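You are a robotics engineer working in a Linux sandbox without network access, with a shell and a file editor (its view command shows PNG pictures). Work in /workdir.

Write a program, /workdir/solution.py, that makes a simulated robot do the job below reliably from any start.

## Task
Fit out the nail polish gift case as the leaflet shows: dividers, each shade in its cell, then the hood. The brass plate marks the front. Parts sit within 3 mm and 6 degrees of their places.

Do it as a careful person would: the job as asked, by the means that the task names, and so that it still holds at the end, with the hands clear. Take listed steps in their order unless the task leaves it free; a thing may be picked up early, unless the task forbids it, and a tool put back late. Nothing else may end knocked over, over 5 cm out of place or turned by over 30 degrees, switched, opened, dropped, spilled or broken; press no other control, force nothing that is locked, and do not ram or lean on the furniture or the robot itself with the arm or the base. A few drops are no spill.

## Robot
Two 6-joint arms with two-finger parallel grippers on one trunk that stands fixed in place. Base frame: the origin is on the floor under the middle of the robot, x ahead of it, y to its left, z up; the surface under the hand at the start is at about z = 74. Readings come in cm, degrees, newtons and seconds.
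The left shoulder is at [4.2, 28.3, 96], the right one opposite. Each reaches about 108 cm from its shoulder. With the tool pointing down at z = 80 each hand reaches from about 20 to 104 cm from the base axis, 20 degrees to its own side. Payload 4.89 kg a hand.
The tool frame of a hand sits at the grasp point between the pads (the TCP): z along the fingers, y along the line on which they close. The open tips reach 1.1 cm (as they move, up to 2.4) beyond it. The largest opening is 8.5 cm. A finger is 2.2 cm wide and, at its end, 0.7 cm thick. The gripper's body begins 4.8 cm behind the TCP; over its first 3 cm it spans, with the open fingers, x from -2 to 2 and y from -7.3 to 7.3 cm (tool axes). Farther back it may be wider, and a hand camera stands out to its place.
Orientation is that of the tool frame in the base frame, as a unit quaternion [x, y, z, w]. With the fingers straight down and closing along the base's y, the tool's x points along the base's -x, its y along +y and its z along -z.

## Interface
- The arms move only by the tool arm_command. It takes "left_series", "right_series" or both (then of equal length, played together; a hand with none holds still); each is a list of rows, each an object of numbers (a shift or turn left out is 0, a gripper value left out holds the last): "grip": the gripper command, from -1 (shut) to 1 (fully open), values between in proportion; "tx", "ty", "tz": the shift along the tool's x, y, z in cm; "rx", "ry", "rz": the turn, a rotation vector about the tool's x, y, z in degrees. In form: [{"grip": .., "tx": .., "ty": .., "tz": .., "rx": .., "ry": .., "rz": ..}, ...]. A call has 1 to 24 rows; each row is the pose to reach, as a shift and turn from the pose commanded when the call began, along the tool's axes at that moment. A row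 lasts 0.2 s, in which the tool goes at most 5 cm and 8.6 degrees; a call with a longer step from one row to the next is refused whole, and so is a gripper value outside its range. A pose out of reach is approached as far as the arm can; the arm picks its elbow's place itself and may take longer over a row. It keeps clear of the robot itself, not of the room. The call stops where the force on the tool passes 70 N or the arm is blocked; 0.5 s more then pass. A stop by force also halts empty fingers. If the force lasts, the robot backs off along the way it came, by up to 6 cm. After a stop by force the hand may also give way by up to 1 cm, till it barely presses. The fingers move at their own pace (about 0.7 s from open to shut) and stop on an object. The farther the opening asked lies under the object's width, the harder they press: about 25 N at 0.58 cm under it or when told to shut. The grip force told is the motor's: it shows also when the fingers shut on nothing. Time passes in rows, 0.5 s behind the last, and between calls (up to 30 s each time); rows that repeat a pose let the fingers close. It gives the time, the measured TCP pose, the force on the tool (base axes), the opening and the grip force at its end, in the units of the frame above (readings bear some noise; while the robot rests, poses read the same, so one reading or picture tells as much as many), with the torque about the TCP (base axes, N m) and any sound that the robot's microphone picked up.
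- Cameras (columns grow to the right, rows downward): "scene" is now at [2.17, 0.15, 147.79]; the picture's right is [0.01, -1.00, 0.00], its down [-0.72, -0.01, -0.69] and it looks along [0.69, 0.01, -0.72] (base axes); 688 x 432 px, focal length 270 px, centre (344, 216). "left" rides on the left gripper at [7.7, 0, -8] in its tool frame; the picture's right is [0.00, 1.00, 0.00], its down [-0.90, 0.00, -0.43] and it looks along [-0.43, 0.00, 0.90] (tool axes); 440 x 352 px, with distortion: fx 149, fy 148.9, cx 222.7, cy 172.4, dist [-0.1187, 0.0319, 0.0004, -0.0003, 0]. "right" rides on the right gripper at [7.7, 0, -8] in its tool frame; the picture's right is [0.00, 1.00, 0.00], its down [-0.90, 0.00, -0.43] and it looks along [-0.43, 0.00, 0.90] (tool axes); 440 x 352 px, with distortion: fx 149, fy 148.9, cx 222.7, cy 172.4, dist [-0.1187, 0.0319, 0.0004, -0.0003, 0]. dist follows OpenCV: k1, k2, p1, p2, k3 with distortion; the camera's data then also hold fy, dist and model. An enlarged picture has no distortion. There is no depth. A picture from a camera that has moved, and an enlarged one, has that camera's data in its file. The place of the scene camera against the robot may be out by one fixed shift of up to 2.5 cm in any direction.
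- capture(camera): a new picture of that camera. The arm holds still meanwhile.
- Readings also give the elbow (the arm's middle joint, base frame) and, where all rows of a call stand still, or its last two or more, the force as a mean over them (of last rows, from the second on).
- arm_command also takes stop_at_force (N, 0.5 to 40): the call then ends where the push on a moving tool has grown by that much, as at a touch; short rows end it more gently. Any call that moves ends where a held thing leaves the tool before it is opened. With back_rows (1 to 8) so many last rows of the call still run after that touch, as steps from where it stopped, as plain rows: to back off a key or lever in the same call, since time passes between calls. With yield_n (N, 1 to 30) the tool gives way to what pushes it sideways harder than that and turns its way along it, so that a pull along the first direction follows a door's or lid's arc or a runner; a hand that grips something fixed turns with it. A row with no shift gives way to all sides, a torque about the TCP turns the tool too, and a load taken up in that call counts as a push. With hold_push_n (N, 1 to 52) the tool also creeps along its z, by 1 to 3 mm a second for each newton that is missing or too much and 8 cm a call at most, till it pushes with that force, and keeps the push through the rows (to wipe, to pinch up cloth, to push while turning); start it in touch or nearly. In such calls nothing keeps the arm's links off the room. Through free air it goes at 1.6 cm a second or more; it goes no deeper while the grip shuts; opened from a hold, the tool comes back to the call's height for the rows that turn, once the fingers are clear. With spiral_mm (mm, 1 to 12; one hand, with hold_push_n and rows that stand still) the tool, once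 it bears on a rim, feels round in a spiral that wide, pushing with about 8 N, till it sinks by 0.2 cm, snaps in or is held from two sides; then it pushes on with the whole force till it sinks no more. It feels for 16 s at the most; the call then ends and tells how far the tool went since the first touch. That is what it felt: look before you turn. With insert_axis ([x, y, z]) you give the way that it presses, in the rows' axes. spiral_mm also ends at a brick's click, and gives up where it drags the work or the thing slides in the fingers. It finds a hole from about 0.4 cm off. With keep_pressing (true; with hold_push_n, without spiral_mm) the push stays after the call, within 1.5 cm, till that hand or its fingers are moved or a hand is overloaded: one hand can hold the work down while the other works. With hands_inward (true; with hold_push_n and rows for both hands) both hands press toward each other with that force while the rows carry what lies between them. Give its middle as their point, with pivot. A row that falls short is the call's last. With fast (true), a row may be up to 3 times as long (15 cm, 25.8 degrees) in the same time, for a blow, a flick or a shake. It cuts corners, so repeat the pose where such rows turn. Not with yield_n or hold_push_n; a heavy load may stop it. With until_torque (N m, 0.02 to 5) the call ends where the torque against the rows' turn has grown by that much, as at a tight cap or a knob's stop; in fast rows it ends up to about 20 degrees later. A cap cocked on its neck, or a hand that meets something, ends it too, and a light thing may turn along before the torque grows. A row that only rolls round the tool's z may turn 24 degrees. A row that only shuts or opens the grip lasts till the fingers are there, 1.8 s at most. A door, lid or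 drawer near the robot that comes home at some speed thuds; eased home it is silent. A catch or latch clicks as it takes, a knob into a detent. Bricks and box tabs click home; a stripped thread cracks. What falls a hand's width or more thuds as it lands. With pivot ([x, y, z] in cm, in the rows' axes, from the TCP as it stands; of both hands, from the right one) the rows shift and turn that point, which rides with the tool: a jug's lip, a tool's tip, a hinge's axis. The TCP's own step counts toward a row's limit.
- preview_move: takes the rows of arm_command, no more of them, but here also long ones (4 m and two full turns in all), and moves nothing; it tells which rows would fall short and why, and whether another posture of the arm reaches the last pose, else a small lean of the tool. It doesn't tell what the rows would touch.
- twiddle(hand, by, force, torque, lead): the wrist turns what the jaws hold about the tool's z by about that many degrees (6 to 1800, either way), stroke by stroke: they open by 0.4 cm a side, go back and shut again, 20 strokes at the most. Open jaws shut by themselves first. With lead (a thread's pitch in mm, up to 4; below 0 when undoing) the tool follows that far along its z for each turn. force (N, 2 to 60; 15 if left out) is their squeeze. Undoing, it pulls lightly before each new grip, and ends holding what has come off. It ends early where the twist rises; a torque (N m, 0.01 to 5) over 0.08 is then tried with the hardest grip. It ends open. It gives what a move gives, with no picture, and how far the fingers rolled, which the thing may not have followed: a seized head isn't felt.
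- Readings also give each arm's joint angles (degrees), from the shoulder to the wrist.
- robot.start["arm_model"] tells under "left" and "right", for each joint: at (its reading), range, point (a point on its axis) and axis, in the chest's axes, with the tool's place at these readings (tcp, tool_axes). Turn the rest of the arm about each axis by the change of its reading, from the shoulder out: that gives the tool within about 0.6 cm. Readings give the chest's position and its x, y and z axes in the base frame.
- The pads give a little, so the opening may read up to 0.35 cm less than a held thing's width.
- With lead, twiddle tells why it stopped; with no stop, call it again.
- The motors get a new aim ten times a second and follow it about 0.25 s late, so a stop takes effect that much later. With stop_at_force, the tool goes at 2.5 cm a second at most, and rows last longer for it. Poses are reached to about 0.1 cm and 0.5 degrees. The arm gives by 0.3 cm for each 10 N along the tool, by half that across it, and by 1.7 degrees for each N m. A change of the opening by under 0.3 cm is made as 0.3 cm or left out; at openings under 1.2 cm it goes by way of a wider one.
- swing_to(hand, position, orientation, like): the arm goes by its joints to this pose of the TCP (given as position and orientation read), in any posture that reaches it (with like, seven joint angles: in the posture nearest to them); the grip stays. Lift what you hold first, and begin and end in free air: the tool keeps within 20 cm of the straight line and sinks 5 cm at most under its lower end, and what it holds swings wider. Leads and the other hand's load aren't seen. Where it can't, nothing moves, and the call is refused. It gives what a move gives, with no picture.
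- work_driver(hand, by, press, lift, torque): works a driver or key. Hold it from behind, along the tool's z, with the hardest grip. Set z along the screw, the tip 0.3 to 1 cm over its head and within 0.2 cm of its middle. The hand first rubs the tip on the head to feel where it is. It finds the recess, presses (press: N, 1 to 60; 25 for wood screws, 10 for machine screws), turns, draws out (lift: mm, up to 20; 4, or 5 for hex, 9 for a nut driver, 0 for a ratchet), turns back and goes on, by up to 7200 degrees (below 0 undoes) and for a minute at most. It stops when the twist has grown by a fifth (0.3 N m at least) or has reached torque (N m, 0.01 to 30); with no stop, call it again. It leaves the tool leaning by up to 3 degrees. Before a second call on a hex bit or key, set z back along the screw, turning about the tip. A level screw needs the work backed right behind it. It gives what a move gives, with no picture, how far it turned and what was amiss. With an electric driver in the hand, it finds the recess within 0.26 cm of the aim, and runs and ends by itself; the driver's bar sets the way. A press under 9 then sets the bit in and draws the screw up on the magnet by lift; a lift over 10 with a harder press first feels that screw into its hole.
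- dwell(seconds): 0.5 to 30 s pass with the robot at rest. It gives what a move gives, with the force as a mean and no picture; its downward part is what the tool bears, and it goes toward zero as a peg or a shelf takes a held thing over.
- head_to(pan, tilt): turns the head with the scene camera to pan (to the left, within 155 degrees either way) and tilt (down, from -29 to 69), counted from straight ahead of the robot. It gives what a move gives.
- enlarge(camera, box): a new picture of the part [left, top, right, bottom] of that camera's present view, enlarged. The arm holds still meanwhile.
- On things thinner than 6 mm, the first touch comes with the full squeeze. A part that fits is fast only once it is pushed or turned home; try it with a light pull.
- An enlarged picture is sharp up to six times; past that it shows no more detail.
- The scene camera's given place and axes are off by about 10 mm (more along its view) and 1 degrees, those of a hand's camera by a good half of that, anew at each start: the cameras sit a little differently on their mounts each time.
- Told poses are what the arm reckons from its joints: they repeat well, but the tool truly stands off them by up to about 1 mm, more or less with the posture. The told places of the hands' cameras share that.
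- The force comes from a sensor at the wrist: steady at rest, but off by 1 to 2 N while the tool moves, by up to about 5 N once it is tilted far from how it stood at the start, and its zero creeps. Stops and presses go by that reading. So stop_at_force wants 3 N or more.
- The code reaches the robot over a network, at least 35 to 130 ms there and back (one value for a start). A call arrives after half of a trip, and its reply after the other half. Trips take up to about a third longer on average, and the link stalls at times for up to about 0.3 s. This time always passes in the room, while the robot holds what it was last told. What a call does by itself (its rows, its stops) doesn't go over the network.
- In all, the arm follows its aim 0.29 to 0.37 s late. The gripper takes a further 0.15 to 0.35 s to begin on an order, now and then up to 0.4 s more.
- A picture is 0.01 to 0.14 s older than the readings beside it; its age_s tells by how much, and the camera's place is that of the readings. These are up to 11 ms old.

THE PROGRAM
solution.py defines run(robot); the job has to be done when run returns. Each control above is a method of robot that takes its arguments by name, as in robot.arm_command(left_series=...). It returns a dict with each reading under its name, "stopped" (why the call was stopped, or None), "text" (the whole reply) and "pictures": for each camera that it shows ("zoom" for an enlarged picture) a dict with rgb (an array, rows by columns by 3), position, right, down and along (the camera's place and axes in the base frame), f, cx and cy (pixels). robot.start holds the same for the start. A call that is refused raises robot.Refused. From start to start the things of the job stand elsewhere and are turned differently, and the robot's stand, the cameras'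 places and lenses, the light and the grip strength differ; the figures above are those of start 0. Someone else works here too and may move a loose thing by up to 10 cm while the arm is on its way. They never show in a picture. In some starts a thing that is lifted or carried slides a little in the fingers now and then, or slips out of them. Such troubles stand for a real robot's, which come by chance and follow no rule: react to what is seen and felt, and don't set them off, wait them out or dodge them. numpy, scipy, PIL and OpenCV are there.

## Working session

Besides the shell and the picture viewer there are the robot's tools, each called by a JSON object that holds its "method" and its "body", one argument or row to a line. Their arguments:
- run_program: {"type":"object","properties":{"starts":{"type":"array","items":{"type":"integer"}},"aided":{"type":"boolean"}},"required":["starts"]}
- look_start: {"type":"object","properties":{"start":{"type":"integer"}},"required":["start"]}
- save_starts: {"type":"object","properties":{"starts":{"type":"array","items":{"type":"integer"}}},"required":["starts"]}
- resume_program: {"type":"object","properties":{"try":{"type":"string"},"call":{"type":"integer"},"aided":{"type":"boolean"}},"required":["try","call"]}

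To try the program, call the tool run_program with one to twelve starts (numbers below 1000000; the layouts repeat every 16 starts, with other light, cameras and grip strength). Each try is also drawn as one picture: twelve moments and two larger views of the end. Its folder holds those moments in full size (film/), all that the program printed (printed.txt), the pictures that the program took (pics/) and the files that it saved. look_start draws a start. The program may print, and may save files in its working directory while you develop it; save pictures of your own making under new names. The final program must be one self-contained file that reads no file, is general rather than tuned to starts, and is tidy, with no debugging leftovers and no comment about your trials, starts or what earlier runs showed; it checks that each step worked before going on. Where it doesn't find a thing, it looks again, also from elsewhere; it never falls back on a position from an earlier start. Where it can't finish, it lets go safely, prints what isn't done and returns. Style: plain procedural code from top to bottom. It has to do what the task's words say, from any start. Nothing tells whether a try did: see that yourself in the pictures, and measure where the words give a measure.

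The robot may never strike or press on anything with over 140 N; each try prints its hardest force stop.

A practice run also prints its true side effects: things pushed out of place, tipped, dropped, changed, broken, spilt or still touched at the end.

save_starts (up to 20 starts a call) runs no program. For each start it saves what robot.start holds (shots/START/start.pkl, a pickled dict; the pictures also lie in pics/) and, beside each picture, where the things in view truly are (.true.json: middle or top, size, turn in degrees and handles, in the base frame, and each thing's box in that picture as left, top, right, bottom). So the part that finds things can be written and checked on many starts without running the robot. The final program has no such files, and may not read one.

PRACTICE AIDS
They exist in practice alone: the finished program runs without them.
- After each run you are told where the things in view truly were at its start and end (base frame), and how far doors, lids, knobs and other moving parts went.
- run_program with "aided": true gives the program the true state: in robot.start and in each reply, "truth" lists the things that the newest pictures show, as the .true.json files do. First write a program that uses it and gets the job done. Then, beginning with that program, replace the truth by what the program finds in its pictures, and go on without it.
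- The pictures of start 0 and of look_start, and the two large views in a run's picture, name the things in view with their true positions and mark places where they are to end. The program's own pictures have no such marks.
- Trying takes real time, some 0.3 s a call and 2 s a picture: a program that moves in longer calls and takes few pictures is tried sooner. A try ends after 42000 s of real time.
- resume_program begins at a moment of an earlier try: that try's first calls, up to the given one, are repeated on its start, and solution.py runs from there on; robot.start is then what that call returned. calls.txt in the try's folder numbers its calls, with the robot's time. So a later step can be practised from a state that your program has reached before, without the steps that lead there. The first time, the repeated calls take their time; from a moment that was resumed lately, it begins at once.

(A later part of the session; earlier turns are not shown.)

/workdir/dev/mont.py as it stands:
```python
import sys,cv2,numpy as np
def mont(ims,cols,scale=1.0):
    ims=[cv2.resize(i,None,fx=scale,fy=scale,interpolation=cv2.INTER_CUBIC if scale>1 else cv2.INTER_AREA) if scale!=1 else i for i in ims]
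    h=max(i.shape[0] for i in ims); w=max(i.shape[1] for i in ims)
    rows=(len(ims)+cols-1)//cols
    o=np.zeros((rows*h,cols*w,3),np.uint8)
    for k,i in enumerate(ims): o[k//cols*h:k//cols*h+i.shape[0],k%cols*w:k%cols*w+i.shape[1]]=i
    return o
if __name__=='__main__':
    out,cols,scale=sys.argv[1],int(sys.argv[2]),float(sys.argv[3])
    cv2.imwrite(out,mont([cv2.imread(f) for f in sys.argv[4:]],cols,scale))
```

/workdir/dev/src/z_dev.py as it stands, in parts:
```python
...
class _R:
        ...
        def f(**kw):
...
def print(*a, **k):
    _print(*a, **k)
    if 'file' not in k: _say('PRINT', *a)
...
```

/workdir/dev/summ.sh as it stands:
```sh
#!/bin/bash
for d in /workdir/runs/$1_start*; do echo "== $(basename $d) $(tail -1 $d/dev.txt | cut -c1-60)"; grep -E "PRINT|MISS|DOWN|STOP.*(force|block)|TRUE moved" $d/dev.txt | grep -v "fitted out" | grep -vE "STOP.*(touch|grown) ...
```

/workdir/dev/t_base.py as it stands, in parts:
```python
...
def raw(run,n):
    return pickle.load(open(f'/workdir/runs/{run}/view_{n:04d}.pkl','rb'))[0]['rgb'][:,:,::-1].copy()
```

```bash
cd /workdir/runs; sed -i 's/grep -vE "STOP.\*(touch|grown)"/grep -vE "STOP.*(touch|grown|as was asked)"/' ../dev/summ.sh; ../dev/summ.sh 012; awk '/BEGIN orange/{f=1} /BEGIN red/{f=0} f' 012_start27/dev.txt | cut -c1-190 | head -120
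```

```text
== 012_start16 [362 t675] PRINT The gift case is fitted out.
== 012_start17 [350 t647] PRINT The gift case is fitted out.
== 012_start18 [436 t777] PRINT The gift case is fitted out.
[209 t374] PRINT green polish: the left hand was stopped: stopped in row 7 (left hand): the held thing left the tool; the commanded pose is now the measured one
[304 t541] PRINT blue polish: the left hand was stopped: stopped in row 6 (left hand): the held thing left the tool; the commanded pose is now the measured one
[376 t671] MISS hood [-0.08  0.07  2.57]
[382 t682] MISS hood [-0.06  0.02  2.62]
[389 t693] MISS hood [-0.02 -0.12  2.59]
[395 t703] MISS hood [ 0.04 -0.04  2.56]
[399 t711] MISS hood [-0.04  0.    2.54]
[405 t726] DOWN hood [53.05 -5.08 74.03] yaw -0.12 tilt 0.00
[405 t726] PRINT hood: it does not go into its seat
== 012_start27 [409 t759] PRINT The gift case is fitted out.
[171 t322] MISS orange polish [-0.05  0.02  4.78]
[179 t336] MISS orange polish [-0.04  0.14  4.78]
[187 t350] MISS orange polish [-0.02 -0.1   4.8 ]
[193 t362] MISS orange polish [0.13 0.06 4.75]
[199 t373] MISS orange polish [-0.15  0.04  4.81]
[204 t387] DOWN orange polish [ 61.97 -10.99  73.97] yaw -0.09 tilt 0.00
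[204 t387] PRINT orange polish: it does not go into its seat
== 012_start30 [361 t664] PRINT The gift case is fitted out.
== 012_start31 [359 t666] PRINT The gift case is fitted out.
[151 t286] BEGIN orange polish
[151 t286]   plan orange polish left [82.6  30.   81.27] yaw 60.00 tilt 0.00 cost 0.11
[154 t291]      refine orange polish v154 w0.5 share 0.75 [82.56 29.86 73.96] yaw -9.89 tilt 0.02 shift [-0.04 -0.14 -0.01] -9.89
[154 t291]   sight left orange polish True [82.56 29.86 73.96] yaw -9.89 tilt 0.02
[154 t291]   plan orange polish left [82.56 29.86 81.26] yaw 65.11 tilt 0.02 cost 0.19
[156 t294]      refine orange polish v156 w0.5 share 0.75 [82.52 29.84 73.97] yaw -8.24 tilt 0.01 shift [-0.04 -0.02  0.01] 1.66
[156 t294]   sight left orange polish True [82.52 29.84 73.97] yaw -8.24 tilt 0.01
[160 t301]   closed 1.47 21.9 [0.5, -0.7, -1.6]
[162 t304]    TRUE held orange polish bottle true-est [-0.21 -0.07 -2.17] dyaw -3.6 tilt 2
[162 t304]      refine case v162 w0.5 share 0.84 [77.36 -2.14 73.96] yaw -91.07 tilt 0.15 shift [ 0.02 -0.06 -0.03] -0.1
[162 t304]   sight left case True [77.36 -2.14 73.96] yaw -91.07 tilt 0.15
[162 t304]   REL bottle left tool-frame -0.149 0.118 -2.208 tilt 0
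[165 t309]    TRUE held orange polish bottle true-est [-0.15 -0.11 -2.19] dyaw -4.2 tilt 1
[165 t309]      refine case v165 w0.5 share 0.88 [77.32 -2.11 73.95] yaw -91.12 tilt 0.16 shift [-0.04  0.03 -0.01] -0.05
[165 t309]   sight left case True [77.32 -2.11 73.95] yaw -91.12 tilt 0.16
[165 t309]   REL bottle left tool-frame -0.153 0.096 -2.241 tilt 0
[167 t312]   settled [-0.01  0.02 -0.03] 0.13
[170 t319]    STOP arm_command stopped in row 4 (left hand): the force on the tool changed by as much as was asked; the commanded p [[0.7, -0.5, 0.2]]
[170 t320]   touch 2.99 [0.7, -0.5, 0.2] [80.94 -2.07 84.13] yaw 74.15 tilt 0.49
[171 t322] MISS orange polish [-0.05  0.02  4.78]
[172 t322]    TRUE held orange polish bottle true-est [-0.1  -0.06 -2.17] dyaw -4.0 tilt 1
[172 t322]    TRUE moved gift case [77.1 -2.1 75.6] -91.0 0 from [77.3 -2.1 75.6]
[172 t322]    TRUE moved pink divider [78.9 -2.1 76.1] -91.0 0 from [75.5 -2.  76.1]
[172 t322]    TRUE moved pink divider [75.3 -2.1 76.1] -91.0 0 from [78.9 -2.1 76.1]
[172 t322]    TRUE moved cream divider [77.1 -4.  76.1] -1.0 0 from [77.3 -3.9 76.1]
[172 t322]    TRUE moved cream divider [77.2 -0.3 76.1] -1.0 1 from [77.1 -4.  76.1]
[172 t322]    TRUE moved yellow polish bottle [80.6 -5.9 78.3] -93.0 0 from [80.8 -5.8 78.3]
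[172 t322]      refine case v172 w0.5 share 0.89 [77.13 -2.1  73.96] yaw -91.23 tilt 0.17 shift [-0.19  0.01  0.01] -0.12
[172 t322]   sight left case True [77.13 -2.1  73.96] yaw -91.23 tilt 0.17
[172 t322]   REL bottle left tool-frame -0.077 0.051 -2.211 tilt 0
[175 t326]   settled [-0.02  0.04 -0.  ] -0.17
[178 t333]    STOP arm_command stopped in row 4 (left hand): the force on the tool changed by as much as was asked; the commanded p [[1.0, -0.7, -0.2]]
[178 t334]   touch 2.99 [1.0, -0.7, -0.2] [80.76 -2.07 84.16] yaw 73.74 tilt 0.36
[179 t336] MISS orange polish [-0.04  0.14  4.78]
[180 t336]    TRUE held orange polish bottle true-est [-0.12 -0.16 -2.18] dyaw -3.6 tilt 2
[180 t336]    TRUE moved gift case [76.9 -2.1 75.6] -91.0 0 from [77.1 -2.1 75.6]
[180 t336]    TRUE moved pink divider [78.7 -2.1 76.1] -91.0 0 from [75.3 -2.1 76.1]
[180 t336]    TRUE moved pink divider [75.1 -2.1 76.1] -91.0 0 from [78.7 -2.1 76.1]
[180 t336]    TRUE moved cream divider [76.9 -3.9 76.1] -1.0 0 from [77.2 -0.3 76.1]
[180 t336]    TRUE moved cream divider [77.  -0.3 76.1] -1.0 0 from [76.9 -3.9 76.1]
[180 t336]    TRUE moved yellow polish bottle [80.4 -5.9 78.3] -92.0 0 from [80.6 -5.9 78.3]
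[180 t336]      refine case v180 w0.5 share 0.90 [76.92 -2.1  73.97] yaw -91.30 tilt 0.18 shift [-0.21  0.01  0.01] -0.07
[180 t336]   sight left case True [76.92 -2.1  73.97] yaw -91.30 tilt 0.18
[180 t336]   REL bottle left tool-frame -0.175 0.06 -2.213 tilt -1
[183 t340]   settled [ 0.    0.02 -0.02] -0.1
[186 t347]    STOP arm_command stopped in row 4 (left hand): the force on the tool changed by as much as was asked; the commanded p [[0.7, 0.2, 0.0]]
[186 t348]   touch 3.0 [0.7, 0.2, 0.0] [80.55 -2.26 84.16] yaw 73.74 tilt 0.51
[187 t350] MISS orange polish [-0.02 -0.1   4.8 ]
[188 t350]    TRUE held orange polish bottle true-est [-0.13 -0.02 -2.21] dyaw -3.6 tilt 1
[188 t350]      refine case v188 w0.5 share 0.90 [76.81 -2.12 73.96] yaw -91.44 tilt 0.19 shift [-0.11 -0.03 -0.  ] -0.14
[188 t350]   sight left case True [76.81 -2.12 73.96] yaw -91.44 tilt 0.19
[188 t350]   REL bottle left tool-frame -0.074 0.114 -2.247 tilt -1
[189 t352]   settled [-0.02 -0.02 -0.06] 0.04
[192 t359]    STOP arm_command stopped in row 4 (left hand): the force on the tool changed by as much as was asked; the commanded p [[0.1, -0.4, 0.9]]
[192 t360]   touch 3.0 [0.1, -0.4, 0.9] [80.56 -2.21 84.15] yaw 73.74 tilt 0.51
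[193 t362] MISS orange polish [0.13 0.06 4.75]
[194 t362]    TRUE held orange polish bottle true-est [-0.06 -0.04 -2.15] dyaw -3.6 tilt 1
[194 t362]      refine case v194 w0.5 share 0.90 [76.85 -2.1  73.96] yaw -91.44 tilt 0.20 shift [ 0.04  0.02 -0.  ] 0.0
[194 t362]   sight left case True [76.85 -2.1  73.96] yaw -91.44 tilt 0.20
[194 t362]   REL bottle left tool-frame -0.044 0.011 -2.189 tilt -1
[195 t363]   settled [0.03 0.02 0.02] 0.04
[198 t370]    STOP arm_command stopped in row 4 (left hand): the force on the tool changed by as much as was asked; the commanded p [[0.2, -0.6, -0.4]]
[198 t372]   touch 3.0 [0.2, -0.6, -0.4] [80.37 -2.22 84.12] yaw 73.74 tilt 0.51
[199 t373] MISS orange polish [-0.15  0.04  4.81]
[202 t379]    STOP arm_command stopped in row 21 (left hand): the force on the tool changed by as much as was asked; the commanded  [[0.3, -0.5, 0.5]]
[202 t384]   touch 3.06 [0.3, -0.5, 0.5] [ 61.96 -10.95  83.56] yaw 75.05 tilt 0.36
[204 t387] DOWN orange polish [ 61.97 -10.99  73.97] yaw -0.09 tilt 0.00
[204 t387] PRINT orange polish: it does not go into its seat
[204 t387] BEGIN orange polish
[204 t387]   plan orange polish left [ 61.97 -10.99  81.27] yaw 104.91 tilt 0.00 cost 0.26
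[207 t390]    TRUE moved gift case [76.6 -2.1 75.6] -91.0 0 from [76.9 -2.1 75.6]
[207 t390]    TRUE moved pink divider [78.4 -2.2 76.1] -91.0 2 from [75.1 -2.1 76.1]
[207 t390]    TRUE moved pink divider [74.8 -2.1 76.1] -91.0 0 from [78.4 -2.2 76.1]
[207 t390]    TRUE moved cream divider [76.6 -3.9 76.1] -2.0 0 from [77.  -0.3 76.1]
[207 t390]    TRUE moved cream divider [76.7 -0.3 76.1] -1.0 0 from [76.6 -3.9 76.1]
[207 t390]    TRUE moved orange polish bottle [ 61.8 -11.   77.7] -4.0 0 from [82.5 29.8 77.7]
[207 t390]    TRUE moved yellow polish bottle [80.1 -5.9 78.3] -92.0 0 from [80.4 -5.9 78.3]
[207 t390]      refine orange polish v207 w0.5 share 0.65 [ 61.78 -10.94  73.97] yaw -4.66 tilt 0.01 shift [-0.19  0.04 -0.  ] -4.57
[207 t390]      scan bottle orange v207 0.76 [ 61.57 -10.59  73.97] yaw -0.00 tilt 0.00
[207 t390]      refine orange polish v207 w0.7 share 0.65 [ 61.78 -10.94  73.97] yaw -4.76 tilt 0.01 shift [ 0.21 -0.36 -0.  ] -4.76
[207 t390]      refine orange polish v207 w0.7 share 0.55 [ 61.77 -10.94  73.97] yaw 72.41 tilt 0.01 shift [ 0.2  -0.35  0.  ] 12.41
[207 t390]   sight left orange polish True [ 61.78 -10.94  73.97] yaw -4.66 tilt 0.01
[207 t390]   plan orange polish left [ 61.78 -10.94  81.26] yaw 100.34 tilt 0.01 cost 0.05
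[209 t393]      refine orange polish v209 w0.5 share 0.75 [ 61.79 -10.93  73.97] yaw -5.90 tilt 0.02 shift [ 0.01  0.01 -0.  ] -1.24
[209 t393]   sight left orange polish True [ 61.79 -10.93  73.97] yaw -5.90 tilt 0.02
[213 t400]   closed 1.54 21.9 [0.6, -0.4, -2.1]
[215 t403]    TRUE held orange polish bottle true-est [ 0.05 -0.03  0.09] dyaw 2.3 tilt 1
[215 t403]      refine case v215 w0.5 share 0.82 [76.69 -2.12 73.92] yaw -91.47 tilt 0.22 shift [-0.16 -0.02 -0.04] -0.03
[215 t403]   sight left case True [76.69 -2.12 73.92] yaw -91.47 tilt 0.22
[215 t403]   REL bottle left tool-frame -0.085 -0.117 0.019 tilt 0
[218 t408]    TRUE held orange polish bottle true-est [ 0.   -0.09  0.  ] dyaw 2.3 tilt 1
[218 t408]      refine case v218 w0.5 share 0.80 [76.6  -2.14 73.93] yaw -91.47 tilt 0.23 shift [-0.08 -0.02  0.01] 0.0
[218 t408]   sight left case True [76.6  -2.14 73.93] yaw -91.47 tilt 0.23
[218 t408]   REL bottle left tool-frame -0.128 0.034 -0.066 tilt 0
[219 t410]   settled [ 0.03 -0.01  0.06] 0.2
[222 t416]    STOP arm_command stopped in row 16 (left hand): the force on the tool changed by as much as was asked; the commanded  [[0.7, -0.5, -0.6]]
[222 t420]   touch 0.82 [0.7, -0.5, -0.6] [80.21 -2.3  81.85] yaw 103.65 tilt 0.49
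[222 t420] HOME orange polish [-0.04 -0.1   0.02]
[225 t423]    TRUE moved cream divider [76.6 -4.1 76.1] -2.0 0 from [76.7 -0.3 76.1]
[225 t423]    TRUE moved orange polish bottle [80.2 -2.4 78.3] 1.0 0 from [ 61.8 -11.   77.7]
[225 t423]      refine orange polish v225 w0.5 share 0.92 [80.2  -2.3  74.55] yaw -2.09 tilt 0.24 shift [-0.05 -0.07  0.  ] -0.62
[225 t423] SEAT orange polish True
```

```bash
cd /workdir/runs; awk '/BEGIN hood/{f=1} f' 012_start18/dev.txt | grep -v "w0.7\|TRUE moved .*\(divider\|bottle\)"| cut -c1-190 | head -100; grep -B3 MISS 01[01]_start*/dev.txt | grep -E "touch|MISS" | cut -c1-150 | head -20
```

```text
[352 t625] BEGIN hood
[352 t625]   plan hood right [ 79.   -33.73  83.56] yaw -45.00 tilt 0.00 cost 0.68
[357 t636]      refine hood v357 w0.5 share 0.17 [ 79.36 -33.63  74.03] yaw 4.58 tilt 0.00 shift [0.36 0.1  0.  ] 4.58
[357 t636]      scan hood brass v357 1.00 [ 79.4  -33.73  74.03] yaw -0.00 tilt 0.00
[357 t636]   sight right hood True [ 79.39 -33.64  74.04] yaw -23.84 tilt 0.01
[357 t636]   plan hood right [ 79.39 -33.64  83.57] yaw -38.84 tilt 0.01 cost 0.21
[359 t641]      refine case v359 w0.5 share 0.81 [75.71 -0.13 74.04] yaw 97.77 tilt 0.11 shift [0.01 0.01 0.01] 0.2
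[359 t641]   sight right case True [75.71 -0.13 74.04] yaw 97.77 tilt 0.11
[362 t646]      refine hood v362 w0.5 share 0.92 [ 79.37 -33.65  74.03] yaw -23.83 tilt 0.02 shift [-0.02 -0.01 -0.  ] 0.01
[362 t646]   sight right hood True [ 79.37 -33.65  74.03] yaw -23.83 tilt 0.02
[366 t653]   closed 2.21 38.9 [0.0, -0.3, -2.9]
[368 t656]    TRUE held clear hood true-est [ 0.05 -0.08 -0.06] dyaw -3.7 tilt 0
[368 t656]   shades True
[368 t656]   REL hood right tool-frame 0.057 -0.003 -0.024 tilt 0
[371 t661]    TRUE held clear hood true-est [ 0.02 -0.   -0.11] dyaw -4.2 tilt 1
[371 t661]   shades True
[371 t661]   REL hood right tool-frame 0.019 0.073 -0.074 tilt 0
[374 t665]   settled [-0.01 -0.   -0.01] -0.06
[375 t665]    STOP arm_command stopped in row 21 (right hand): the force on the tool changed by as much as was asked; the commanded [[0.0, -0.4, -1.8]]
[375 t670]   touch 0.51 [0.0, -0.4, -1.8] [75.6  -0.19 86.88] yaw -7.11 tilt 0.51
[376 t671] MISS hood [-0.08  0.07  2.57]
[377 t671]    TRUE held clear hood true-est [ 0.11 -0.11 -0.11] dyaw -3.7 tilt 0
[377 t671]   shades True
[377 t671]   REL hood right tool-frame 0.117 -0.025 -0.074 tilt 0
[380 t675]   settled [ 0.02 -0.01 -0.06] -0.06
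[381 t675]    STOP arm_command stopped in row 21 (right hand): the force on the tool changed by as much as was asked; the commanded [[-0.5, -0.8, -2.3]]
[381 t680]   touch 0.51 [-0.5, -0.8, -2.3] [75.63 -0.14 86.84] yaw -7.11 tilt 0.41
[382 t682] MISS hood [-0.06  0.02  2.62]
[383 t682]    TRUE held clear hood true-est [ 0.09 -0.06 -0.06] dyaw -3.7 tilt 1
[383 t682]   shades True
[383 t682]   REL hood right tool-frame 0.09 0.022 -0.024 tilt 0
[387 t687]   settled [-0.02 -0.01 -0.06] -0.06
[388 t687]    STOP arm_command stopped in row 20 (right hand): the force on the tool changed by as much as was asked; the commanded [[0.1, -0.5, -2.4]]
[388 t691]   touch 0.53 [0.1, -0.5, -2.4] [75.64 -0.29 86.86] yaw -6.99 tilt 0.41
[389 t693] MISS hood [-0.02 -0.12  2.59]
[390 t693]    TRUE held clear hood true-est [ 0.03 -0.05 -0.13] dyaw -3.8 tilt 0
[390 t693]   shades True
[390 t693]   REL hood right tool-frame 0.031 0.026 -0.094 tilt 0
[393 t697]   settled [ 0.01  0.01 -0.01] 0.05
[394 t697]    STOP arm_command stopped in row 21 (right hand): the force on the tool changed by as much as was asked; the commanded [[0.2, -0.6, -0.1]]
[394 t702]   touch 0.44 [0.2, -0.6, -0.1] [75.72 -0.17 86.82] yaw -6.99 tilt 0.41
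[395 t703] MISS hood [ 0.04 -0.04  2.56]
[396 t703]    TRUE held clear hood true-est [ 0.08 -0.04 -0.1 ] dyaw -3.8 tilt 0
[396 t703]   shades True
[396 t703]   REL hood right tool-frame 0.079 0.042 -0.064 tilt 0
[397 t704]   settled [ 0.01 -0.03  0.04] 0.05
[398 t704]    STOP arm_command stopped in row 21 (right hand): the force on the tool changed by as much as was asked; the commanded [[0.4, -0.6, -2.2]]
[398 t709]   touch 0.42 [0.4, -0.6, -2.2] [75.62 -0.19 86.85] yaw -6.99 tilt 0.32
[399 t711] MISS hood [-0.04  0.    2.54]
[403 t721]    STOP arm_command stopped in row 10 (right hand): the force on the tool changed by as much as was asked; the commanded [[0.0, -1.0, -2.4]]
[403 t724]   touch 0.87 [0.0, -1.0, -2.4] [53.04 -5.1  83.64] yaw -14.93 tilt 0.26
[405 t726] DOWN hood [53.05 -5.08 74.03] yaw -0.12 tilt 0.00
[405 t726] PRINT hood: it does not go into its seat
[405 t726] BEGIN hood
[405 t726]   plan hood right [53.05 -5.08 83.56] yaw -0.12 tilt 0.00 cost 0.16
[408 t730]    TRUE moved clear hood [53.1 -5.1 78.4] 176.0 0 from [ 79.4 -33.7  78.4]
[408 t730]      refine hood v408 w0.5 share 0.86 [53.13 -5.06 74.01] yaw -3.73 tilt 0.02 shift [ 0.08  0.01 -0.02] -3.61
[408 t730]   sight right hood True [53.13 -5.06 74.01] yaw -3.73 tilt 0.02
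[408 t730]   plan hood right [53.13 -5.07 83.53] yaw -3.73 tilt 0.02 cost 0.09
[410 t733]      refine case v410 w0.5 share 0.98 [75.68 -0.13 74.04] yaw 97.78 tilt 0.12 shift [-0.02 -0.    0.  ] 0.02
[410 t733]   sight right case True [75.68 -0.13 74.04] yaw 97.78 tilt 0.12
[413 t738]      refine hood v413 w0.5 share 0.89 [53.09 -5.06 74.02] yaw -3.74 tilt 0.03 shift [-0.04  0.01  0.01] -0.01
[413 t738]   sight right hood True [53.09 -5.06 74.02] yaw -3.74 tilt 0.03
[417 t745]   closed 2.21 39.1 [-0.4, -0.5, -2.9]
[419 t748]    TRUE held clear hood true-est [ 0.04 -0.05 -0.03] dyaw 0.2 tilt 1
[419 t748]   shades True
[419 t748]   REL hood right tool-frame 0.021 0.012 0.012 tilt 0
[422 t753]    TRUE held clear hood true-est [ 0.01 -0.04 -0.04] dyaw 0.2 tilt 1
[422 t753]   shades True
[422 t753]   REL hood right tool-frame -0.004 0.025 0.003 tilt 0
[429 t762]   settled [-0.01  0.01 -0.02] 0.06
[432 t768]    STOP arm_command stopped in row 7 (right hand): the force on the tool changed by as much as was asked; the commanded  [[-0.6, -1.0, -2.6]]
[432 t770]   touch 0.86 [-0.6, -1.0, -2.6] [75.62 -0.13 85.79] yaw 7.80 tilt 0.16
[432 t770] HOME hood [ 0.03 -0.01  0.02]
[435 t772]    TRUE moved clear hood [75.7 -0.1 80.6] -172.0 0 from [53.1 -5.1 78.4]
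[435 t772]      refine knob v435 w0.5 share 0.73 [75.66 -0.11 76.24] yaw 7.68 tilt 0.12 shift [-0.02  0.02 -0.01] -0.1
[435 t772] SEAT hood True
[436 t777] PRINT The gift case is fitted out.
011_start10/dev.txt-[318 t566]   touch 2.85 [-0.6, -0.3, -1.1] [78.66 -2.57 84.16] yaw 114.40 tilt 0.41
011_start10/dev.txt:[319 t568] MISS teal polish [ 0.12 -0.05  4.86]
011_start12/dev.txt-[118 t207]   touch 2.15 [0.2, -0.5, 1.0] [ 67.26 -12.    80.14] yaw -132.29 tilt 11.04
011_start12/dev.txt:[119 t209] MISS left cream divider [ 0.   -0.01  4.37]
011_start12/dev.txt-[126 t221]   touch 2.44 [0.1, -0.5, 0.8] [ 67.33 -11.82  80.2 ] yaw -132.59 tilt 10.52
011_start12/dev.txt:[127 t223] MISS left cream divider [0.04 0.04 4.45]
011_start12/dev.txt-[141 t244]   touch 2.43 [0.3, -0.7, 0.8] [ 67.42 -11.83  80.17] yaw -132.54 tilt 10.94
011_start12/dev.txt:[142 t245] MISS left cream divider [ 0.03 -0.03  4.37]
011_start12/dev.txt-[148 t256]   touch 2.44 [-0.8, -0.5, 1.8] [ 67.45 -11.74  80.2 ] yaw -132.46 tilt 10.67
011_start12/dev.txt:[149 t258] MISS left cream divider [ 0.08 -0.02  4.35]
011_start12/dev.txt-[156 t270]   touch 2.41 [0.3, 0.2, 0.9] [ 67.36 -11.93  80.13] yaw -132.47 tilt 10.88
011_start12/dev.txt:[157 t272] MISS left cream divider [-0.14 -0.01  4.4 ]
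011_start12/dev.txt-[181 t318]   touch 2.16 [-0.3, -0.4, 1.1] [ 67.82 -11.42  80.07] yaw 47.37 tilt 10.17
011_start12/dev.txt:[182 t320] MISS left cream divider [ 0.06 -0.02  4.42]
011_start12/dev.txt-[196 t340]   touch 2.38 [0.5, -0.2, 2.4] [ 67.76 -11.54  80.1 ] yaw 47.38 tilt 10.22
011_start12/dev.txt:[197 t342] MISS left cream divider [-0.02  0.04  4.39]
011_start12/dev.txt-[211 t363]   touch 2.46 [0.4, 0.4, 1.4] [ 67.7 -11.4  80.1] yaw 47.61 tilt 10.08
011_start12/dev.txt:[212 t365] MISS left cream divider [-0.08 -0.07  4.36]
011_start12/dev.txt-[217 t374]   touch 2.4 [0.4, 0.1, 0.9] [ 67.65 -11.5   80.12] yaw 47.55 tilt 9.92
011_start12/dev.txt:[218 t376] MISS left cream divider [ 0.1  -0.05  4.43]
```

```bash
cd /workdir/runs; for d in 00[6-9]_* 01[0-2]_*; do [ -f $d/dev.txt ] && (grep -E "plan hood|sight .* hood|TRUE held clear" $d/dev.txt | awk '/plan hood/{p=$(NF-4)} /sight/{s=$(NF-2)} /TRUE held/{if(!done){print "'$d'", "tool",p,"hood",s, $0; done=1}}' | cut -c1-170); done; echo; grep -h "TRUE held.*bottle" 012_*/dev.txt | awk '{k=$5; if(k!=l) print $(NF-2); l=k}' | sort -n | tr '\n' ' '
```

```text
009_start1 tool 83.58] hood 5.61 [318 t482]    TRUE held clear hood true-est [ 0.05 -0.   -0.01] dyaw -0.3 tilt 0
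009_start2 tool 83.55] hood 66.04 [297 t480]    TRUE held clear hood true-est [0.07 0.01 0.12] dyaw 0.4 tilt 0
009_start3 tool 83.62] hood 24.50 [312 t546]    TRUE held clear hood true-est [-0.07 -0.09 -0.08] dyaw 0.0 tilt 0
010_start5 tool 83.57] hood 18.74 [328 t567]    TRUE held clear hood true-est [-0.08 -0.07 -0.11] dyaw 0.2 tilt 0
010_start9 tool 83.52] hood -8.19 [314 t527]    TRUE held clear hood true-est [-0.05  0.   -0.05] dyaw -0.3 tilt 0
011_start10 tool -39.39 hood -9.38 [385 t688]    TRUE held clear hood true-est [-0.03 -0.06  0.01] dyaw 0.4 tilt 0
011_start12 tool -51.65 hood 38.30 [505 t907]    TRUE held clear hood true-est [ 0.02  0.01 -0.14] dyaw -0.2 tilt 0
011_start13 tool -108.42 hood 26.55 [351 t613]    TRUE held clear hood true-est [-0.01  0.04 -0.07] dyaw 0.3 tilt 0
011_start5 tool -116.30 hood 18.82 [362 t661]    TRUE held clear hood true-est [ 0.02  0.07 -0.05] dyaw 0.2 tilt 0
011_start8 tool -47.89 hood -32.84 [348 t631]    TRUE held clear hood true-est [-0.03 -0.04 -0.07] dyaw -0.4 tilt 0
012_start16 tool -42.70 hood -42.69 [349 t650]    TRUE held clear hood true-est [-0.04 -0.03 -0.07] dyaw -0.2 tilt 0
012_start17 tool -39.46 hood 5.63 [339 t625]    TRUE held clear hood true-est [ 0.01 -0.04 -0.15] dyaw -0.5 tilt 0
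012_start18 tool -38.84 hood -23.83 [368 t656]    TRUE held clear hood true-est [ 0.05 -0.08 -0.06] dyaw -3.7 tilt 0
012_start27 tool -41.87 hood 18.10 [398 t737]    TRUE held clear hood true-est [-0.03 -0.06  0.01] dyaw -0.5 tilt 0
012_start30 tool -16.41 hood 43.63 [347 t639]    TRUE held clear hood true-est [ 0.02  0.   -0.05] dyaw -0.1 tilt 0
012_start31 tool -43.06 hood 16.89 [349 t646]    TRUE held clear hood true-est [-0.01 -0.05 -0.1 ] dyaw -0.6 tilt 0

-3.6 -3.5 -2.1 -1.4 -1.1 -0.9 -0.8 -0.7 -0.6 -0.6 -0.5 -0.5 -0.5 -0.5 -0.5 -0.4 -0.4 -0.4 -0.3 -0.3 -0.3 -0.3 -0.2 -0.2 -0.2 -0.2 -0.2 -0.1 -0.1 -0.1 -0.0 0.1 0.1 0.1 0.1 0.2 0.2 0.2 0.3 0.3 0.3 0.3 0.4 0.4 0.7 0.8 0.9 1.2 1.2 1.4 1.5 1.8 2.4 4.8 
```

```bash
cd /workdir/runs; awk '/BEGIN green/{f=1} /BEGIN teal/{f=0} f' 012_start18/dev.txt | grep -v "w0.7\|REL"| cut -c1-170 | head -60; grep -h "TRUE held" 012_start{18,27}/dev.txt | awk '{k=$5$6; if(k!=l) print; l=k}' | cut -c1-130
```

```text
[200 t360] BEGIN green polish
[200 t360]   plan green polish left [62.   16.4  81.33] yaw 60.00 tilt 0.00 cost 0.1
[203 t364]      refine green polish v203 w0.5 share 0.86 [61.91 16.15 74.02] yaw -6.11 tilt 0.01 shift [-0.09 -0.25 -0.01] -6.11
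[203 t364]   sight left green polish True [61.91 16.15 74.02] yaw -6.11 tilt 0.01
[203 t364]   plan green polish left [61.91 16.15 81.32] yaw 53.89 tilt 0.01 cost 0.12
[205 t367]      refine green polish v205 w0.5 share 0.79 [61.91 16.14 74.02] yaw -5.63 tilt 0.00 shift [ 0.   -0.01  0.  ] 0.47
[205 t367]   sight left green polish True [61.91 16.14 74.02] yaw -5.63 tilt 0.00
[209 t372]    STOP arm_command stopped in row 7 (left hand): the held thing left the tool; the commanded pose is now the measured o [[0.1, 0.2, 0.1]]
[209 t374] PRINT green polish: the left hand was stopped: stopped in row 7 (left hand): the held thing left the tool; the commanded pose is now the measured one
[209 t374] BEGIN green polish
[211 t377]    TRUE moved green polish bottle [59.9 22.2 75.5] 33.0 90 from [61.9 16.1 77.7]
[213 t377]      scan bottle green v212 0.20 [61.2  21.   74.03] yaw -0.00 tilt 0.00
[213 t377]      scan bottle green v213 0.20 [61.12 21.04 74.03] yaw -0.00 tilt 0.00
[213 t377]      scan fallen bottle green v212 0.85 [61.85 19.01 75.53] yaw -48.00 tilt 90.00
[213 t377]      scan fallen bottle green v213 0.84 [61.85 19.01 75.53] yaw -48.00 tilt 90.00
[213 t377]   plan green polish left [57.34 24.02 77.04] yaw 132.00 tilt 35.00 cost 3.48
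[216 t383]      refine green polish v216 w0.5 share 0.78 [61.87 19.06 75.53] yaw -57.07 tilt 90.00 shift [0.02 0.05 0.  ] -9.07
[216 t383]   sight left green polish True [61.87 19.06 75.53] yaw -57.07 tilt 90.00
[216 t383]   plan green polish left [58.11 24.86 76.9 ] yaw 122.93 tilt 45.00 cost 1.14
[218 t387]      refine green polish v218 w0.5 share 0.71 [61.87 19.1  75.52] yaw -56.99 tilt 90.00 shift [-0.    0.04 -0.01] 0.08
[218 t387]   sight left green polish True [61.87 19.1  75.52] yaw -56.99 tilt 90.00
[222 t395]   closed 1.51 39.2 [-0.4, 0.1, 0.4]
[225 t403]    TRUE held green polish bottle true-est [ 0.   -0.06  0.01] dyaw 0.3 tilt 1
[225 t403]      refine case v225 w0.5 share 0.96 [75.7  -0.15 73.96] yaw 97.61 tilt 0.02 shift [-0.   -0.01 -0.06] 0.0
[225 t403]   sight left case True [75.7  -0.15 73.96] yaw 97.61 tilt 0.02
[228 t408]    TRUE held green polish bottle true-est [-0.04  0.03 -0.02] dyaw 0.2 tilt 0
[228 t408]      refine case v228 w0.5 share 0.88 [75.71 -0.18 73.98] yaw 97.63 tilt 0.02 shift [ 0.01 -0.03  0.02] 0.02
[228 t408]   sight left case True [75.71 -0.18 73.98] yaw 97.63 tilt 0.02
[228 t408]   settled [ 0.01 -0.03 -0.08] 0.13
[231 t415]    STOP arm_command stopped in row 15 (left hand): the force on the tool changed by as much as was asked; the commanded  [[-0.6, -0.3, 2.3]]
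[231 t418]   touch 0.88 [-0.6, -0.3, 2.3] [75.07  4.91 81.45] yaw -82.45 tilt 45.18
[231 t418] HOME green polish [ 0.1  -0.06  0.04]
[234 t421]    TRUE moved green polish bottle [75.3  3.5 78.3] -173.0 0 from [59.9 22.2 75.5]
[234 t421]      refine green polish v234 w0.5 share 0.70 [75.31  3.38 74.57] yaw 97.61 tilt 0.02 shift [ 0.09 -0.06 -0.  ] -0.02
[234 t421] SEAT green polish True
[234 t421] BEGIN white polish
[234 t421]   plan white polish left [90.58  9.54 81.48] yaw -165.00 tilt 10.00 cost 1.75
[237 t426]      refine white polish v237 w0.5 share 0.16 [91.05  9.78 74.03] yaw 19.82 tilt 0.00 shift [0.25 0.18 0.  ] 19.82
[237 t426]      scan bottle white v237 0.59 [89.6   9.2  74.03] yaw -0.00 tilt 0.00
[237 t426]   sight left white polish True [89.88  9.35 74.03] yaw 20.25 tilt 0.02
[237 t426]   plan white polish left [89.67  9.27 81.49] yaw -159.75 tilt 10.01 cost 0.94
[239 t429]      refine white polish v239 w0.5 share 0.94 [89.89  9.34 74.04] yaw 19.89 tilt 0.03 shift [ 0.01 -0.01  0.01] -0.36
[239 t429]   sight left white polish True [89.89  9.34 74.04] yaw 19.89 tilt 0.03
[243 t436]   closed 1.51 38.3 [0.2, 0.1, -0.4]
[245 t438]    TRUE held white polish bottle true-est [-0.06 -0.04 -0.04] dyaw -0.5 tilt 1
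[245 t438]      refine case v245 w0.5 share 0.94 [75.67 -0.14 74.03] yaw 97.66 tilt 0.04 shift [-0.04  0.04  0.05] 0.03
[245 t438]   sight left case True [75.67 -0.14 74.03] yaw 97.66 tilt 0.04
[248 t443]    TRUE held white polish bottle true-est [-0.05 -0.06 -0.07] dyaw -0.1 tilt 1
[248 t443]      refine case v248 w0.5 share 0.95 [75.68 -0.13 74.03] yaw 97.63 tilt 0.04 shift [ 0.01  0.01 -0.  ] -0.03
[248 t443]   sight left case True [75.68 -0.13 74.03] yaw 97.63 tilt 0.04
[248 t443]   settled [-0.05 -0.01  0.02] 0.43
[251 t450]    STOP arm_command stopped in row 15 (left hand): the force on the tool changed by as much as was asked; the commanded  [[0.5, 0.3, 0.8]]
[251 t454]   touch 0.85 [0.5, 0.3, 0.8] [75.47 -0.13 82.13] yaw -172.32 tilt 9.87
[251 t454] HOME white polish [-0.04 -0.01  0.07]
[254 t457]    TRUE moved white polish bottle [75.6 -0.2 78.3] -82.0 0 from [89.9  9.3 77.7]
[254 t457]      refine white polish v254 w0.5 share 0.94 [75.62 -0.18 74.63] yaw 8.05 tilt 0.04 shift [-0.07 -0.05  0.01] 0.42
[254 t457] SEAT white polish True
[254 t457] BEGIN pink polish
[254 t457]   plan pink polish left [90.11 -1.6  81.56] yaw 180.00 tilt 22.00 cost 1.99
[257 t460]      refine pink polish v257 w0.5 share 1.00 [90.29 -1.48 74.03] yaw 9.99 tilt 0.01 shift [-0.31  0.12  0.01] 9.99
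[59 t106]    TRUE held pink divider true-est [0.01 0.03 0.02] dyaw 0.0 tilt 0
[107 t188]    TRUE held cream divider true-est [ 0.06  0.04 -0.41] dyaw 0.2 tilt 1
[148 t262]    TRUE held yellow polish bottle true-est [ 0.04 -0.02 -0.07] dyaw -0.4 tilt 0
[171 t307]    TRUE held orange polish bottle true-est [ 0.05 -0.01  0.01] dyaw 0.4 tilt 1
[191 t342]    TRUE held red polish bottle true-est [ 0.02 -0.08 -0.03] dyaw 0.4 tilt 1
[225 t403]    TRUE held green polish bottle true-est [ 0.   -0.06  0.01] dyaw 0.3 tilt 1
[245 t438]    TRUE held white polish bottle true-est [-0.06 -0.04 -0.04] dyaw -0.5 tilt 1
[265 t472]    TRUE held pink polish bottle true-est [ 0.02 -0.   -0.03] dyaw 0.3 tilt 0
[285 t508]    TRUE held teal polish bottle true-est [ 0.01 -0.01  0.04] dyaw 0.1 tilt 0
[320 t566]    TRUE held blue polish bottle true-est [-0.04 -0.12  0.03] dyaw 0.2 tilt 1
[342 t606]    TRUE held purple polish bottle true-est [-0.   -0.1  -0.03] dyaw 0.7 tilt 0
[368 t656]    TRUE held clear hood true-est [ 0.05 -0.08 -0.06] dyaw -3.7 tilt 0
[60 t108]    TRUE held pink divider true-est [0.01 0.05 0.01] dyaw -0.0 tilt 0
[99 t184]    TRUE held cream divider true-est [-0.02  0.04  0.02] dyaw 0.1 tilt 0
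[141 t267]    TRUE held yellow polish bottle true-est [-0.04 -0.04 -0.1 ] dyaw -2.1 tilt 0
[162 t304]    TRUE held orange polish bottle true-est [-0.21 -0.07 -2.17] dyaw -3.6 tilt 2
[236 t439]    TRUE held red polish bottle true-est [-0.02 -0.04  0.11] dyaw -0.6 tilt 1
[258 t477]    TRUE held green polish bottle true-est [-0.07 -0.03  0.1 ] dyaw -0.3 tilt 1
[279 t514]    TRUE held white polish bottle true-est [-0.04 -0.01 -0.01] dyaw -0.5 tilt 0
[300 t551]    TRUE held pink polish bottle true-est [-0.05 -0.09  0.03] dyaw -0.5 tilt 1
[326 t600]    TRUE held teal polish bottle true-est [-0.03  0.07  0.01] dyaw 1.5 tilt 0
[348 t644]    TRUE held blue polish bottle true-est [-0.04  0.    0.03] dyaw -1.4 tilt 1
[372 t684]    TRUE held purple polish bottle true-est [-0.04 -0.11  0.12] dyaw -0.2 tilt 0
[398 t737]    TRUE held clear hood true-est [-0.03 -0.06  0.01] dyaw -0.5 tilt 0
```

```bash
cd /workdir/runs; grep -H "TRUE moved" 00[6-9]_*/dev.txt 01[0-2]_*/dev.txt | grep -E "(bottle \[[^]]* (77.7|75.5)\]|hood \[[^]]* 78.4\]|gift case)" | cut -c1-150 | head -40; awk '/BEGIN blue/{f=1} /BEGIN purple/{f=0} f' 012_start18/dev.txt | grep -v "w0.7\|REL"| cut -c1-170 | head -24; grep -n "left the tool" 0*/dev.txt | grep STOP | cut -c1-120; sed -n '205,212p' 012_start18/calls.txt | cut -c1-900
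```

```text
009_start0/dev.txt:[210 t338]    TRUE moved gift case [62.8 -1.  75.6] 83.0 0 from [63.4  1.9 75.6]
010_start4/dev.txt:[112 t190]    TRUE moved gift case [78.9 -4.  75.6] 77.0 0 from [78.7 -4.  75.6]
010_start6/dev.txt:[107 t183]    TRUE moved gift case [83.4 -8.4 75.6] -11.0 0 from [83.6 -8.5 75.6]
010_start6/dev.txt:[145 t235]    TRUE moved gift case [83.2 -8.4 75.6] -11.0 0 from [83.4 -8.4 75.6]
010_start6/dev.txt:[168 t268]    TRUE moved gift case [83.  -8.3 75.6] -11.0 0 from [83.2 -8.4 75.6]
010_start6/dev.txt:[194 t305]    TRUE moved gift case [82.8 -8.3 75.6] -12.0 0 from [83.  -8.3 75.6]
010_start6/dev.txt:[210 t328]    TRUE moved gift case [82.6 -8.3 75.6] -12.0 0 from [82.8 -8.3 75.6]
010_start6/dev.txt:[279 t424]    TRUE moved gift case [82.4 -8.2 75.6] -12.0 0 from [82.6 -8.3 75.6]
010_start8/dev.txt:[272 t435]    TRUE moved gift case [80.6  0.6 75.6] -90.0 0 from [80.4  0.6 75.6]
011_start10/dev.txt:[278 t498]    TRUE moved pink polish bottle [59.  -5.  77.7] 0.0 0 from [106.3  14.6  77.7]
011_start5/dev.txt:[203 t376]    TRUE moved red polish bottle [59.   1.  77.7] 1.0 0 from [94.7  8.5 77.7]
012_start18/dev.txt:[211 t377]    TRUE moved green polish bottle [59.9 22.2 75.5] 33.0 90 from [61.9 16.1 77.7]
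012_start18/dev.txt:[408 t730]    TRUE moved clear hood [53.1 -5.1 78.4] 176.0 0 from [ 79.4 -33.7  78.4]
012_start27/dev.txt:[172 t322]    TRUE moved gift case [77.1 -2.1 75.6] -91.0 0 from [77.3 -2.1 75.6]
012_start27/dev.txt:[180 t336]    TRUE moved gift case [76.9 -2.1 75.6] -91.0 0 from [77.1 -2.1 75.6]
012_start27/dev.txt:[207 t390]    TRUE moved gift case [76.6 -2.1 75.6] -91.0 0 from [76.9 -2.1 75.6]
012_start27/dev.txt:[207 t390]    TRUE moved orange polish bottle [ 61.8 -11.   77.7] -4.0 0 from [82.5 29.8 77.7]
[295 t527] BEGIN blue polish
[295 t527]   plan blue polish left [77.   32.4  81.33] yaw -135.00 tilt 0.00 cost 0.14
[298 t532]      refine blue polish v298 w0.5 share 0.58 [76.74 32.03 74.03] yaw 3.67 tilt 0.00 shift [-0.26 -0.37  0.01] 3.67
[298 t532]      scan bottle blue v298 1.00 [76.6  32.   74.03] yaw -0.00 tilt 0.00
[298 t532]   sight left blue polish True [76.74 32.03 74.03] yaw 3.99 tilt 0.00
[298 t532]   plan blue polish left [76.74 32.03 81.33] yaw -131.01 tilt 0.00 cost 0.05
[300 t534]      refine blue polish v300 w0.5 share 0.60 [76.74 32.01 74.04] yaw 5.01 tilt 0.01 shift [-0.   -0.01  0.01] 1.01
[300 t534]      scan bottle blue v300 0.97 [76.74 32.03 74.03] yaw -0.00 tilt 0.00
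[300 t534]   sight left blue polish True [76.73 32.01 74.04] yaw 6.36 tilt 0.01
[304 t540]    STOP arm_command stopped in row 6 (left hand): the held thing left the tool; the commanded pose is now the measured o [[0.3, 0.3, 1.0]]
[304 t541] PRINT blue polish: the left hand was stopped: stopped in row 6 (left hand): the held thing left the tool; the commanded pose is now the measured one
[304 t541] BEGIN blue polish
[309 t547]      scan bottle blue v308 1.00 [76.9  32.3  74.03] yaw -0.00 tilt 0.00
[309 t547]      scan bottle blue v309 0.99 [76.9  32.3  74.03] yaw -0.00 tilt 0.00
[309 t547]      scan fallen bottle blue v308 1.00 [74.23 31.11 75.53] yaw -156.00 tilt 90.00
[309 t547]      scan fallen bottle blue v309 1.00 [74.36 30.97 75.53] yaw -156.00 tilt 90.00
[309 t547]   plan blue polish left [76.9  32.3  81.33] yaw 45.00 tilt 0.00 cost 0.68
[312 t553]      refine blue polish v312 w0.5 share 0.85 [76.7  31.98 74.02] yaw 5.38 tilt 0.00 shift [-0.2  -0.32 -0.  ] 5.38
[312 t553]   sight left blue polish True [76.7  31.98 74.02] yaw 5.38 tilt 0.00
[312 t553]   plan blue polish left [76.7  31.98 81.32] yaw 50.38 tilt 0.00 cost 0.06
[314 t556]      refine blue polish v314 w0.5 share 0.84 [76.74 32.01 74.03] yaw 4.87 tilt 0.01 shift [0.03 0.04 0.01] -0.51
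[314 t556]   sight left blue polish True [76.74 32.01 74.03] yaw 4.87 tilt 0.01
[318 t563]   closed 1.51 38.8 [0.6, -0.4, 0.0]
[320 t566]    TRUE held blue polish bottle true-est [-0.04 -0.12  0.03] dyaw 0.2 tilt 1
009_start3/dev.txt:109:[95 t168]    STOP arm_command stopped in row 4 (right hand): the held thing left the tool; the co
012_start18/dev.txt:337:[209 t372]    STOP arm_command stopped in row 7 (left hand): the held thing left the tool; the c
012_start18/dev.txt:459:[304 t540]    STOP arm_command stopped in row 6 (left hand): the held thing left the tool; the c
205 366.8 s enlarge
206 367.8 s arm_command
207 370.3 s arm_command
208 371.8 s arm_command
209 373.6 s arm_command
210 377.3 s arm_command
211 377.3 s enlarge
212 377.4 s enlarge
```

```bash
cd /workdir/runs; sed -n '100,130p' 009_start3/dev.txt | cut -c1-170
```

```text
[86 t156] BEGIN left cream divider
[86 t156]   plan left cream divider right [ 78.6  -32.22  78.39] yaw -90.00 tilt 10.00
[89 t161]    TRUE moved pink divider [ 77.8 -13.7  76.1] -8.0 0 from [ 77.3 -17.3  76.1]
[89 t161]      refine left cream divider v89 w0.5 share 0.98 [ 78.54 -31.94  74.66] yaw 90.08 tilt 0.00 shift [-0.06  0.06  0.01]
[89 t161]   sight right left cream divider True [ 78.54 -31.94  74.66] yaw 90.08 tilt 0.00
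[89 t161]   plan left cream divider right [ 78.54 -32.17  78.4 ] yaw -89.92 tilt 10.00
[91 t163]      refine left cream divider v91 w0.5 share 1.00 [ 78.53 -31.96  74.67] yaw 90.08 tilt 0.00 shift [-0.01 -0.01  0.01]
[91 t163]   sight right left cream divider True [ 78.53 -31.96  74.67] yaw 90.08 tilt 0.00
[93 t166]   feel left 0.0 [-0.4, -0.3, 1.8] [0.02, -0.04, 0.01] [ 78.55 -32.12  78.42] yaw -90.24 tilt 9.98
[95 t168]    STOP arm_command stopped in row 4 (right hand): the held thing left the tool; the commanded pose is now the [[0.4, -0.9, 0.2]]
[95 t169] PRINT left cream divider: the right hand was stopped: stopped in row 4 (right hand): the held thing left the tool; the commanded pose is now the measured one
[97 t173]    TRUE moved cream divider [ 78.5 -32.2  76.1] -90.0 0 from [ 82.5 -32.   76.1]
[99 t173] SURVEY case [ 77.5 -15.5]; left cream divider [ 78.6 -32. ]; right cream divider [ 82.8 -32.1]; yellow polish [74.9  9.7]; orange polish [68.   6.8]; red polish
[99 t173]   plan left cream divider right [ 78.6  -32.22  78.36] yaw -90.00 tilt 10.00
[102 t182]      refine left cream divider v102 w0.5 share 1.00 [ 78.53 -32.19  74.63] yaw 90.29 tilt 0.00 shift [-0.07 -0.19  0.01]
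[102 t182]   sight right left cream divider True [ 78.53 -32.19  74.63] yaw 90.29 tilt 0.00
[102 t182]   plan left cream divider right [ 78.53 -32.41  78.37] yaw -89.71 tilt 10.00
[104 t184]      refine left cream divider v104 w0.5 share 0.99 [ 78.53 -32.16  74.64] yaw 90.29 tilt 0.00 shift [0.   0.02 0.01]
[104 t184]   sight right left cream divider True [ 78.53 -32.16  74.64] yaw 90.29 tilt 0.00
[106 t188]   feel left -0.01 [0.6, 0.0, 0.8] [-0.01, 0.09, 0.04] [ 78.53 -32.39  78.37] yaw -89.74 tilt 9.98
[108 t191]   closed 0.4 18.3 [0.5, 0.0, -0.5]
[110 t194]    TRUE held cream divider true-est [ 0.01 -0.07  0.04] dyaw -0.1 tilt 1
[110 t194]      refine case v110 w0.5 share 0.97 [ 77.52 -15.4   74.1 ] yaw 171.72 tilt 0.08 shift [-0.01  0.05  0.03]
[110 t194]   sight right case True [ 77.52 -15.4   74.1 ] yaw 171.72 tilt 0.08
[110 t194]      refine left cream divider v110 w0.4 share 1.00 [ 79.26 -15.72  83.77] yaw 82.18 tilt 0.33 shift [-0.02  0.01  0.01]
[110 t194]   grip True foot in tool [-0.42 -0.01  3.71] w 0.4
[112 t196]    TRUE held cream divider true-est [-0.05 -0.07 -0.02] dyaw 0.4 tilt 0
[112 t196]      refine case v112 w0.5 share 0.92 [ 77.51 -15.45  74.06] yaw 171.79 tilt 0.08 shift [-0.01 -0.04 -0.04]
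[112 t196]   sight right case True [ 77.51 -15.45  74.06] yaw 171.79 tilt 0.08
[112 t196]      refine left cream divider v112 w0.4 share 0.93 [ 79.34 -15.67  78.52] yaw 81.79 tilt 0.18 shift [-0.02 -0.04  0.01]
[112 t196]   grip True foot in tool [-0.46 -0.03  3.69] w 0.4
Run 011 (5,8,10,12,13): new f_job works; final park dragged the case by the seated hood knob (11 cm high) -> safe height must follow.
```

```bash
cd /workdir/dev; python3 - <<'E'
from t_base import *
import os
r='012_start18'
ns=sorted(int(f[-8:-4]) for f in glob.glob(f'/workdir/runs/{r}/view_*.pkl'))
L=[l for l in open(f'/workdir/runs/{r}/dev.txt') if 'sight' in l and 'divider' in l]
print(L)
n=[int(l[1:].split()[0]) for l in L]
cv2.imwrite('/tmp/m.png',np.hstack([cv2.resize(raw(r,k),(660,528)) for k in (n[4],n[7])]))
E
```

```text
['[51 t94]   sight right back pink divider True [ 75.49 -16.97  74.64] yaw 90.11 tilt 0.00\n', '[53 t97]   sight right back pink divider True [ 75.51 -16.97  74.65] yaw 90.11 tilt 0.01\n', '[73 t131]   sight right front pink divider True [ 79.52 -17.03  74.62] yaw 90.09 tilt 0.02\n', '[75 t134]   sight right front pink divider True [ 79.52 -16.96  74.64] yaw 90.06 tilt 0.01\n', '[99 t174]   sight right left cream divider True [ 87.51 -16.94  74.64] yaw 90.12 tilt 0.00\n', '[101 t177]   sight right left cream divider True [ 87.49 -16.95  74.65] yaw 90.12 tilt 0.03\n', '[120 t213]   sight right right cream divider True [ 83.5  -17.    74.63] yaw 90.14 tilt 0.01\n', '[122 t216]   sight right right cream divider True [ 83.5  -16.96  74.64] yaw 90.16 tilt 0.01\n']
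```

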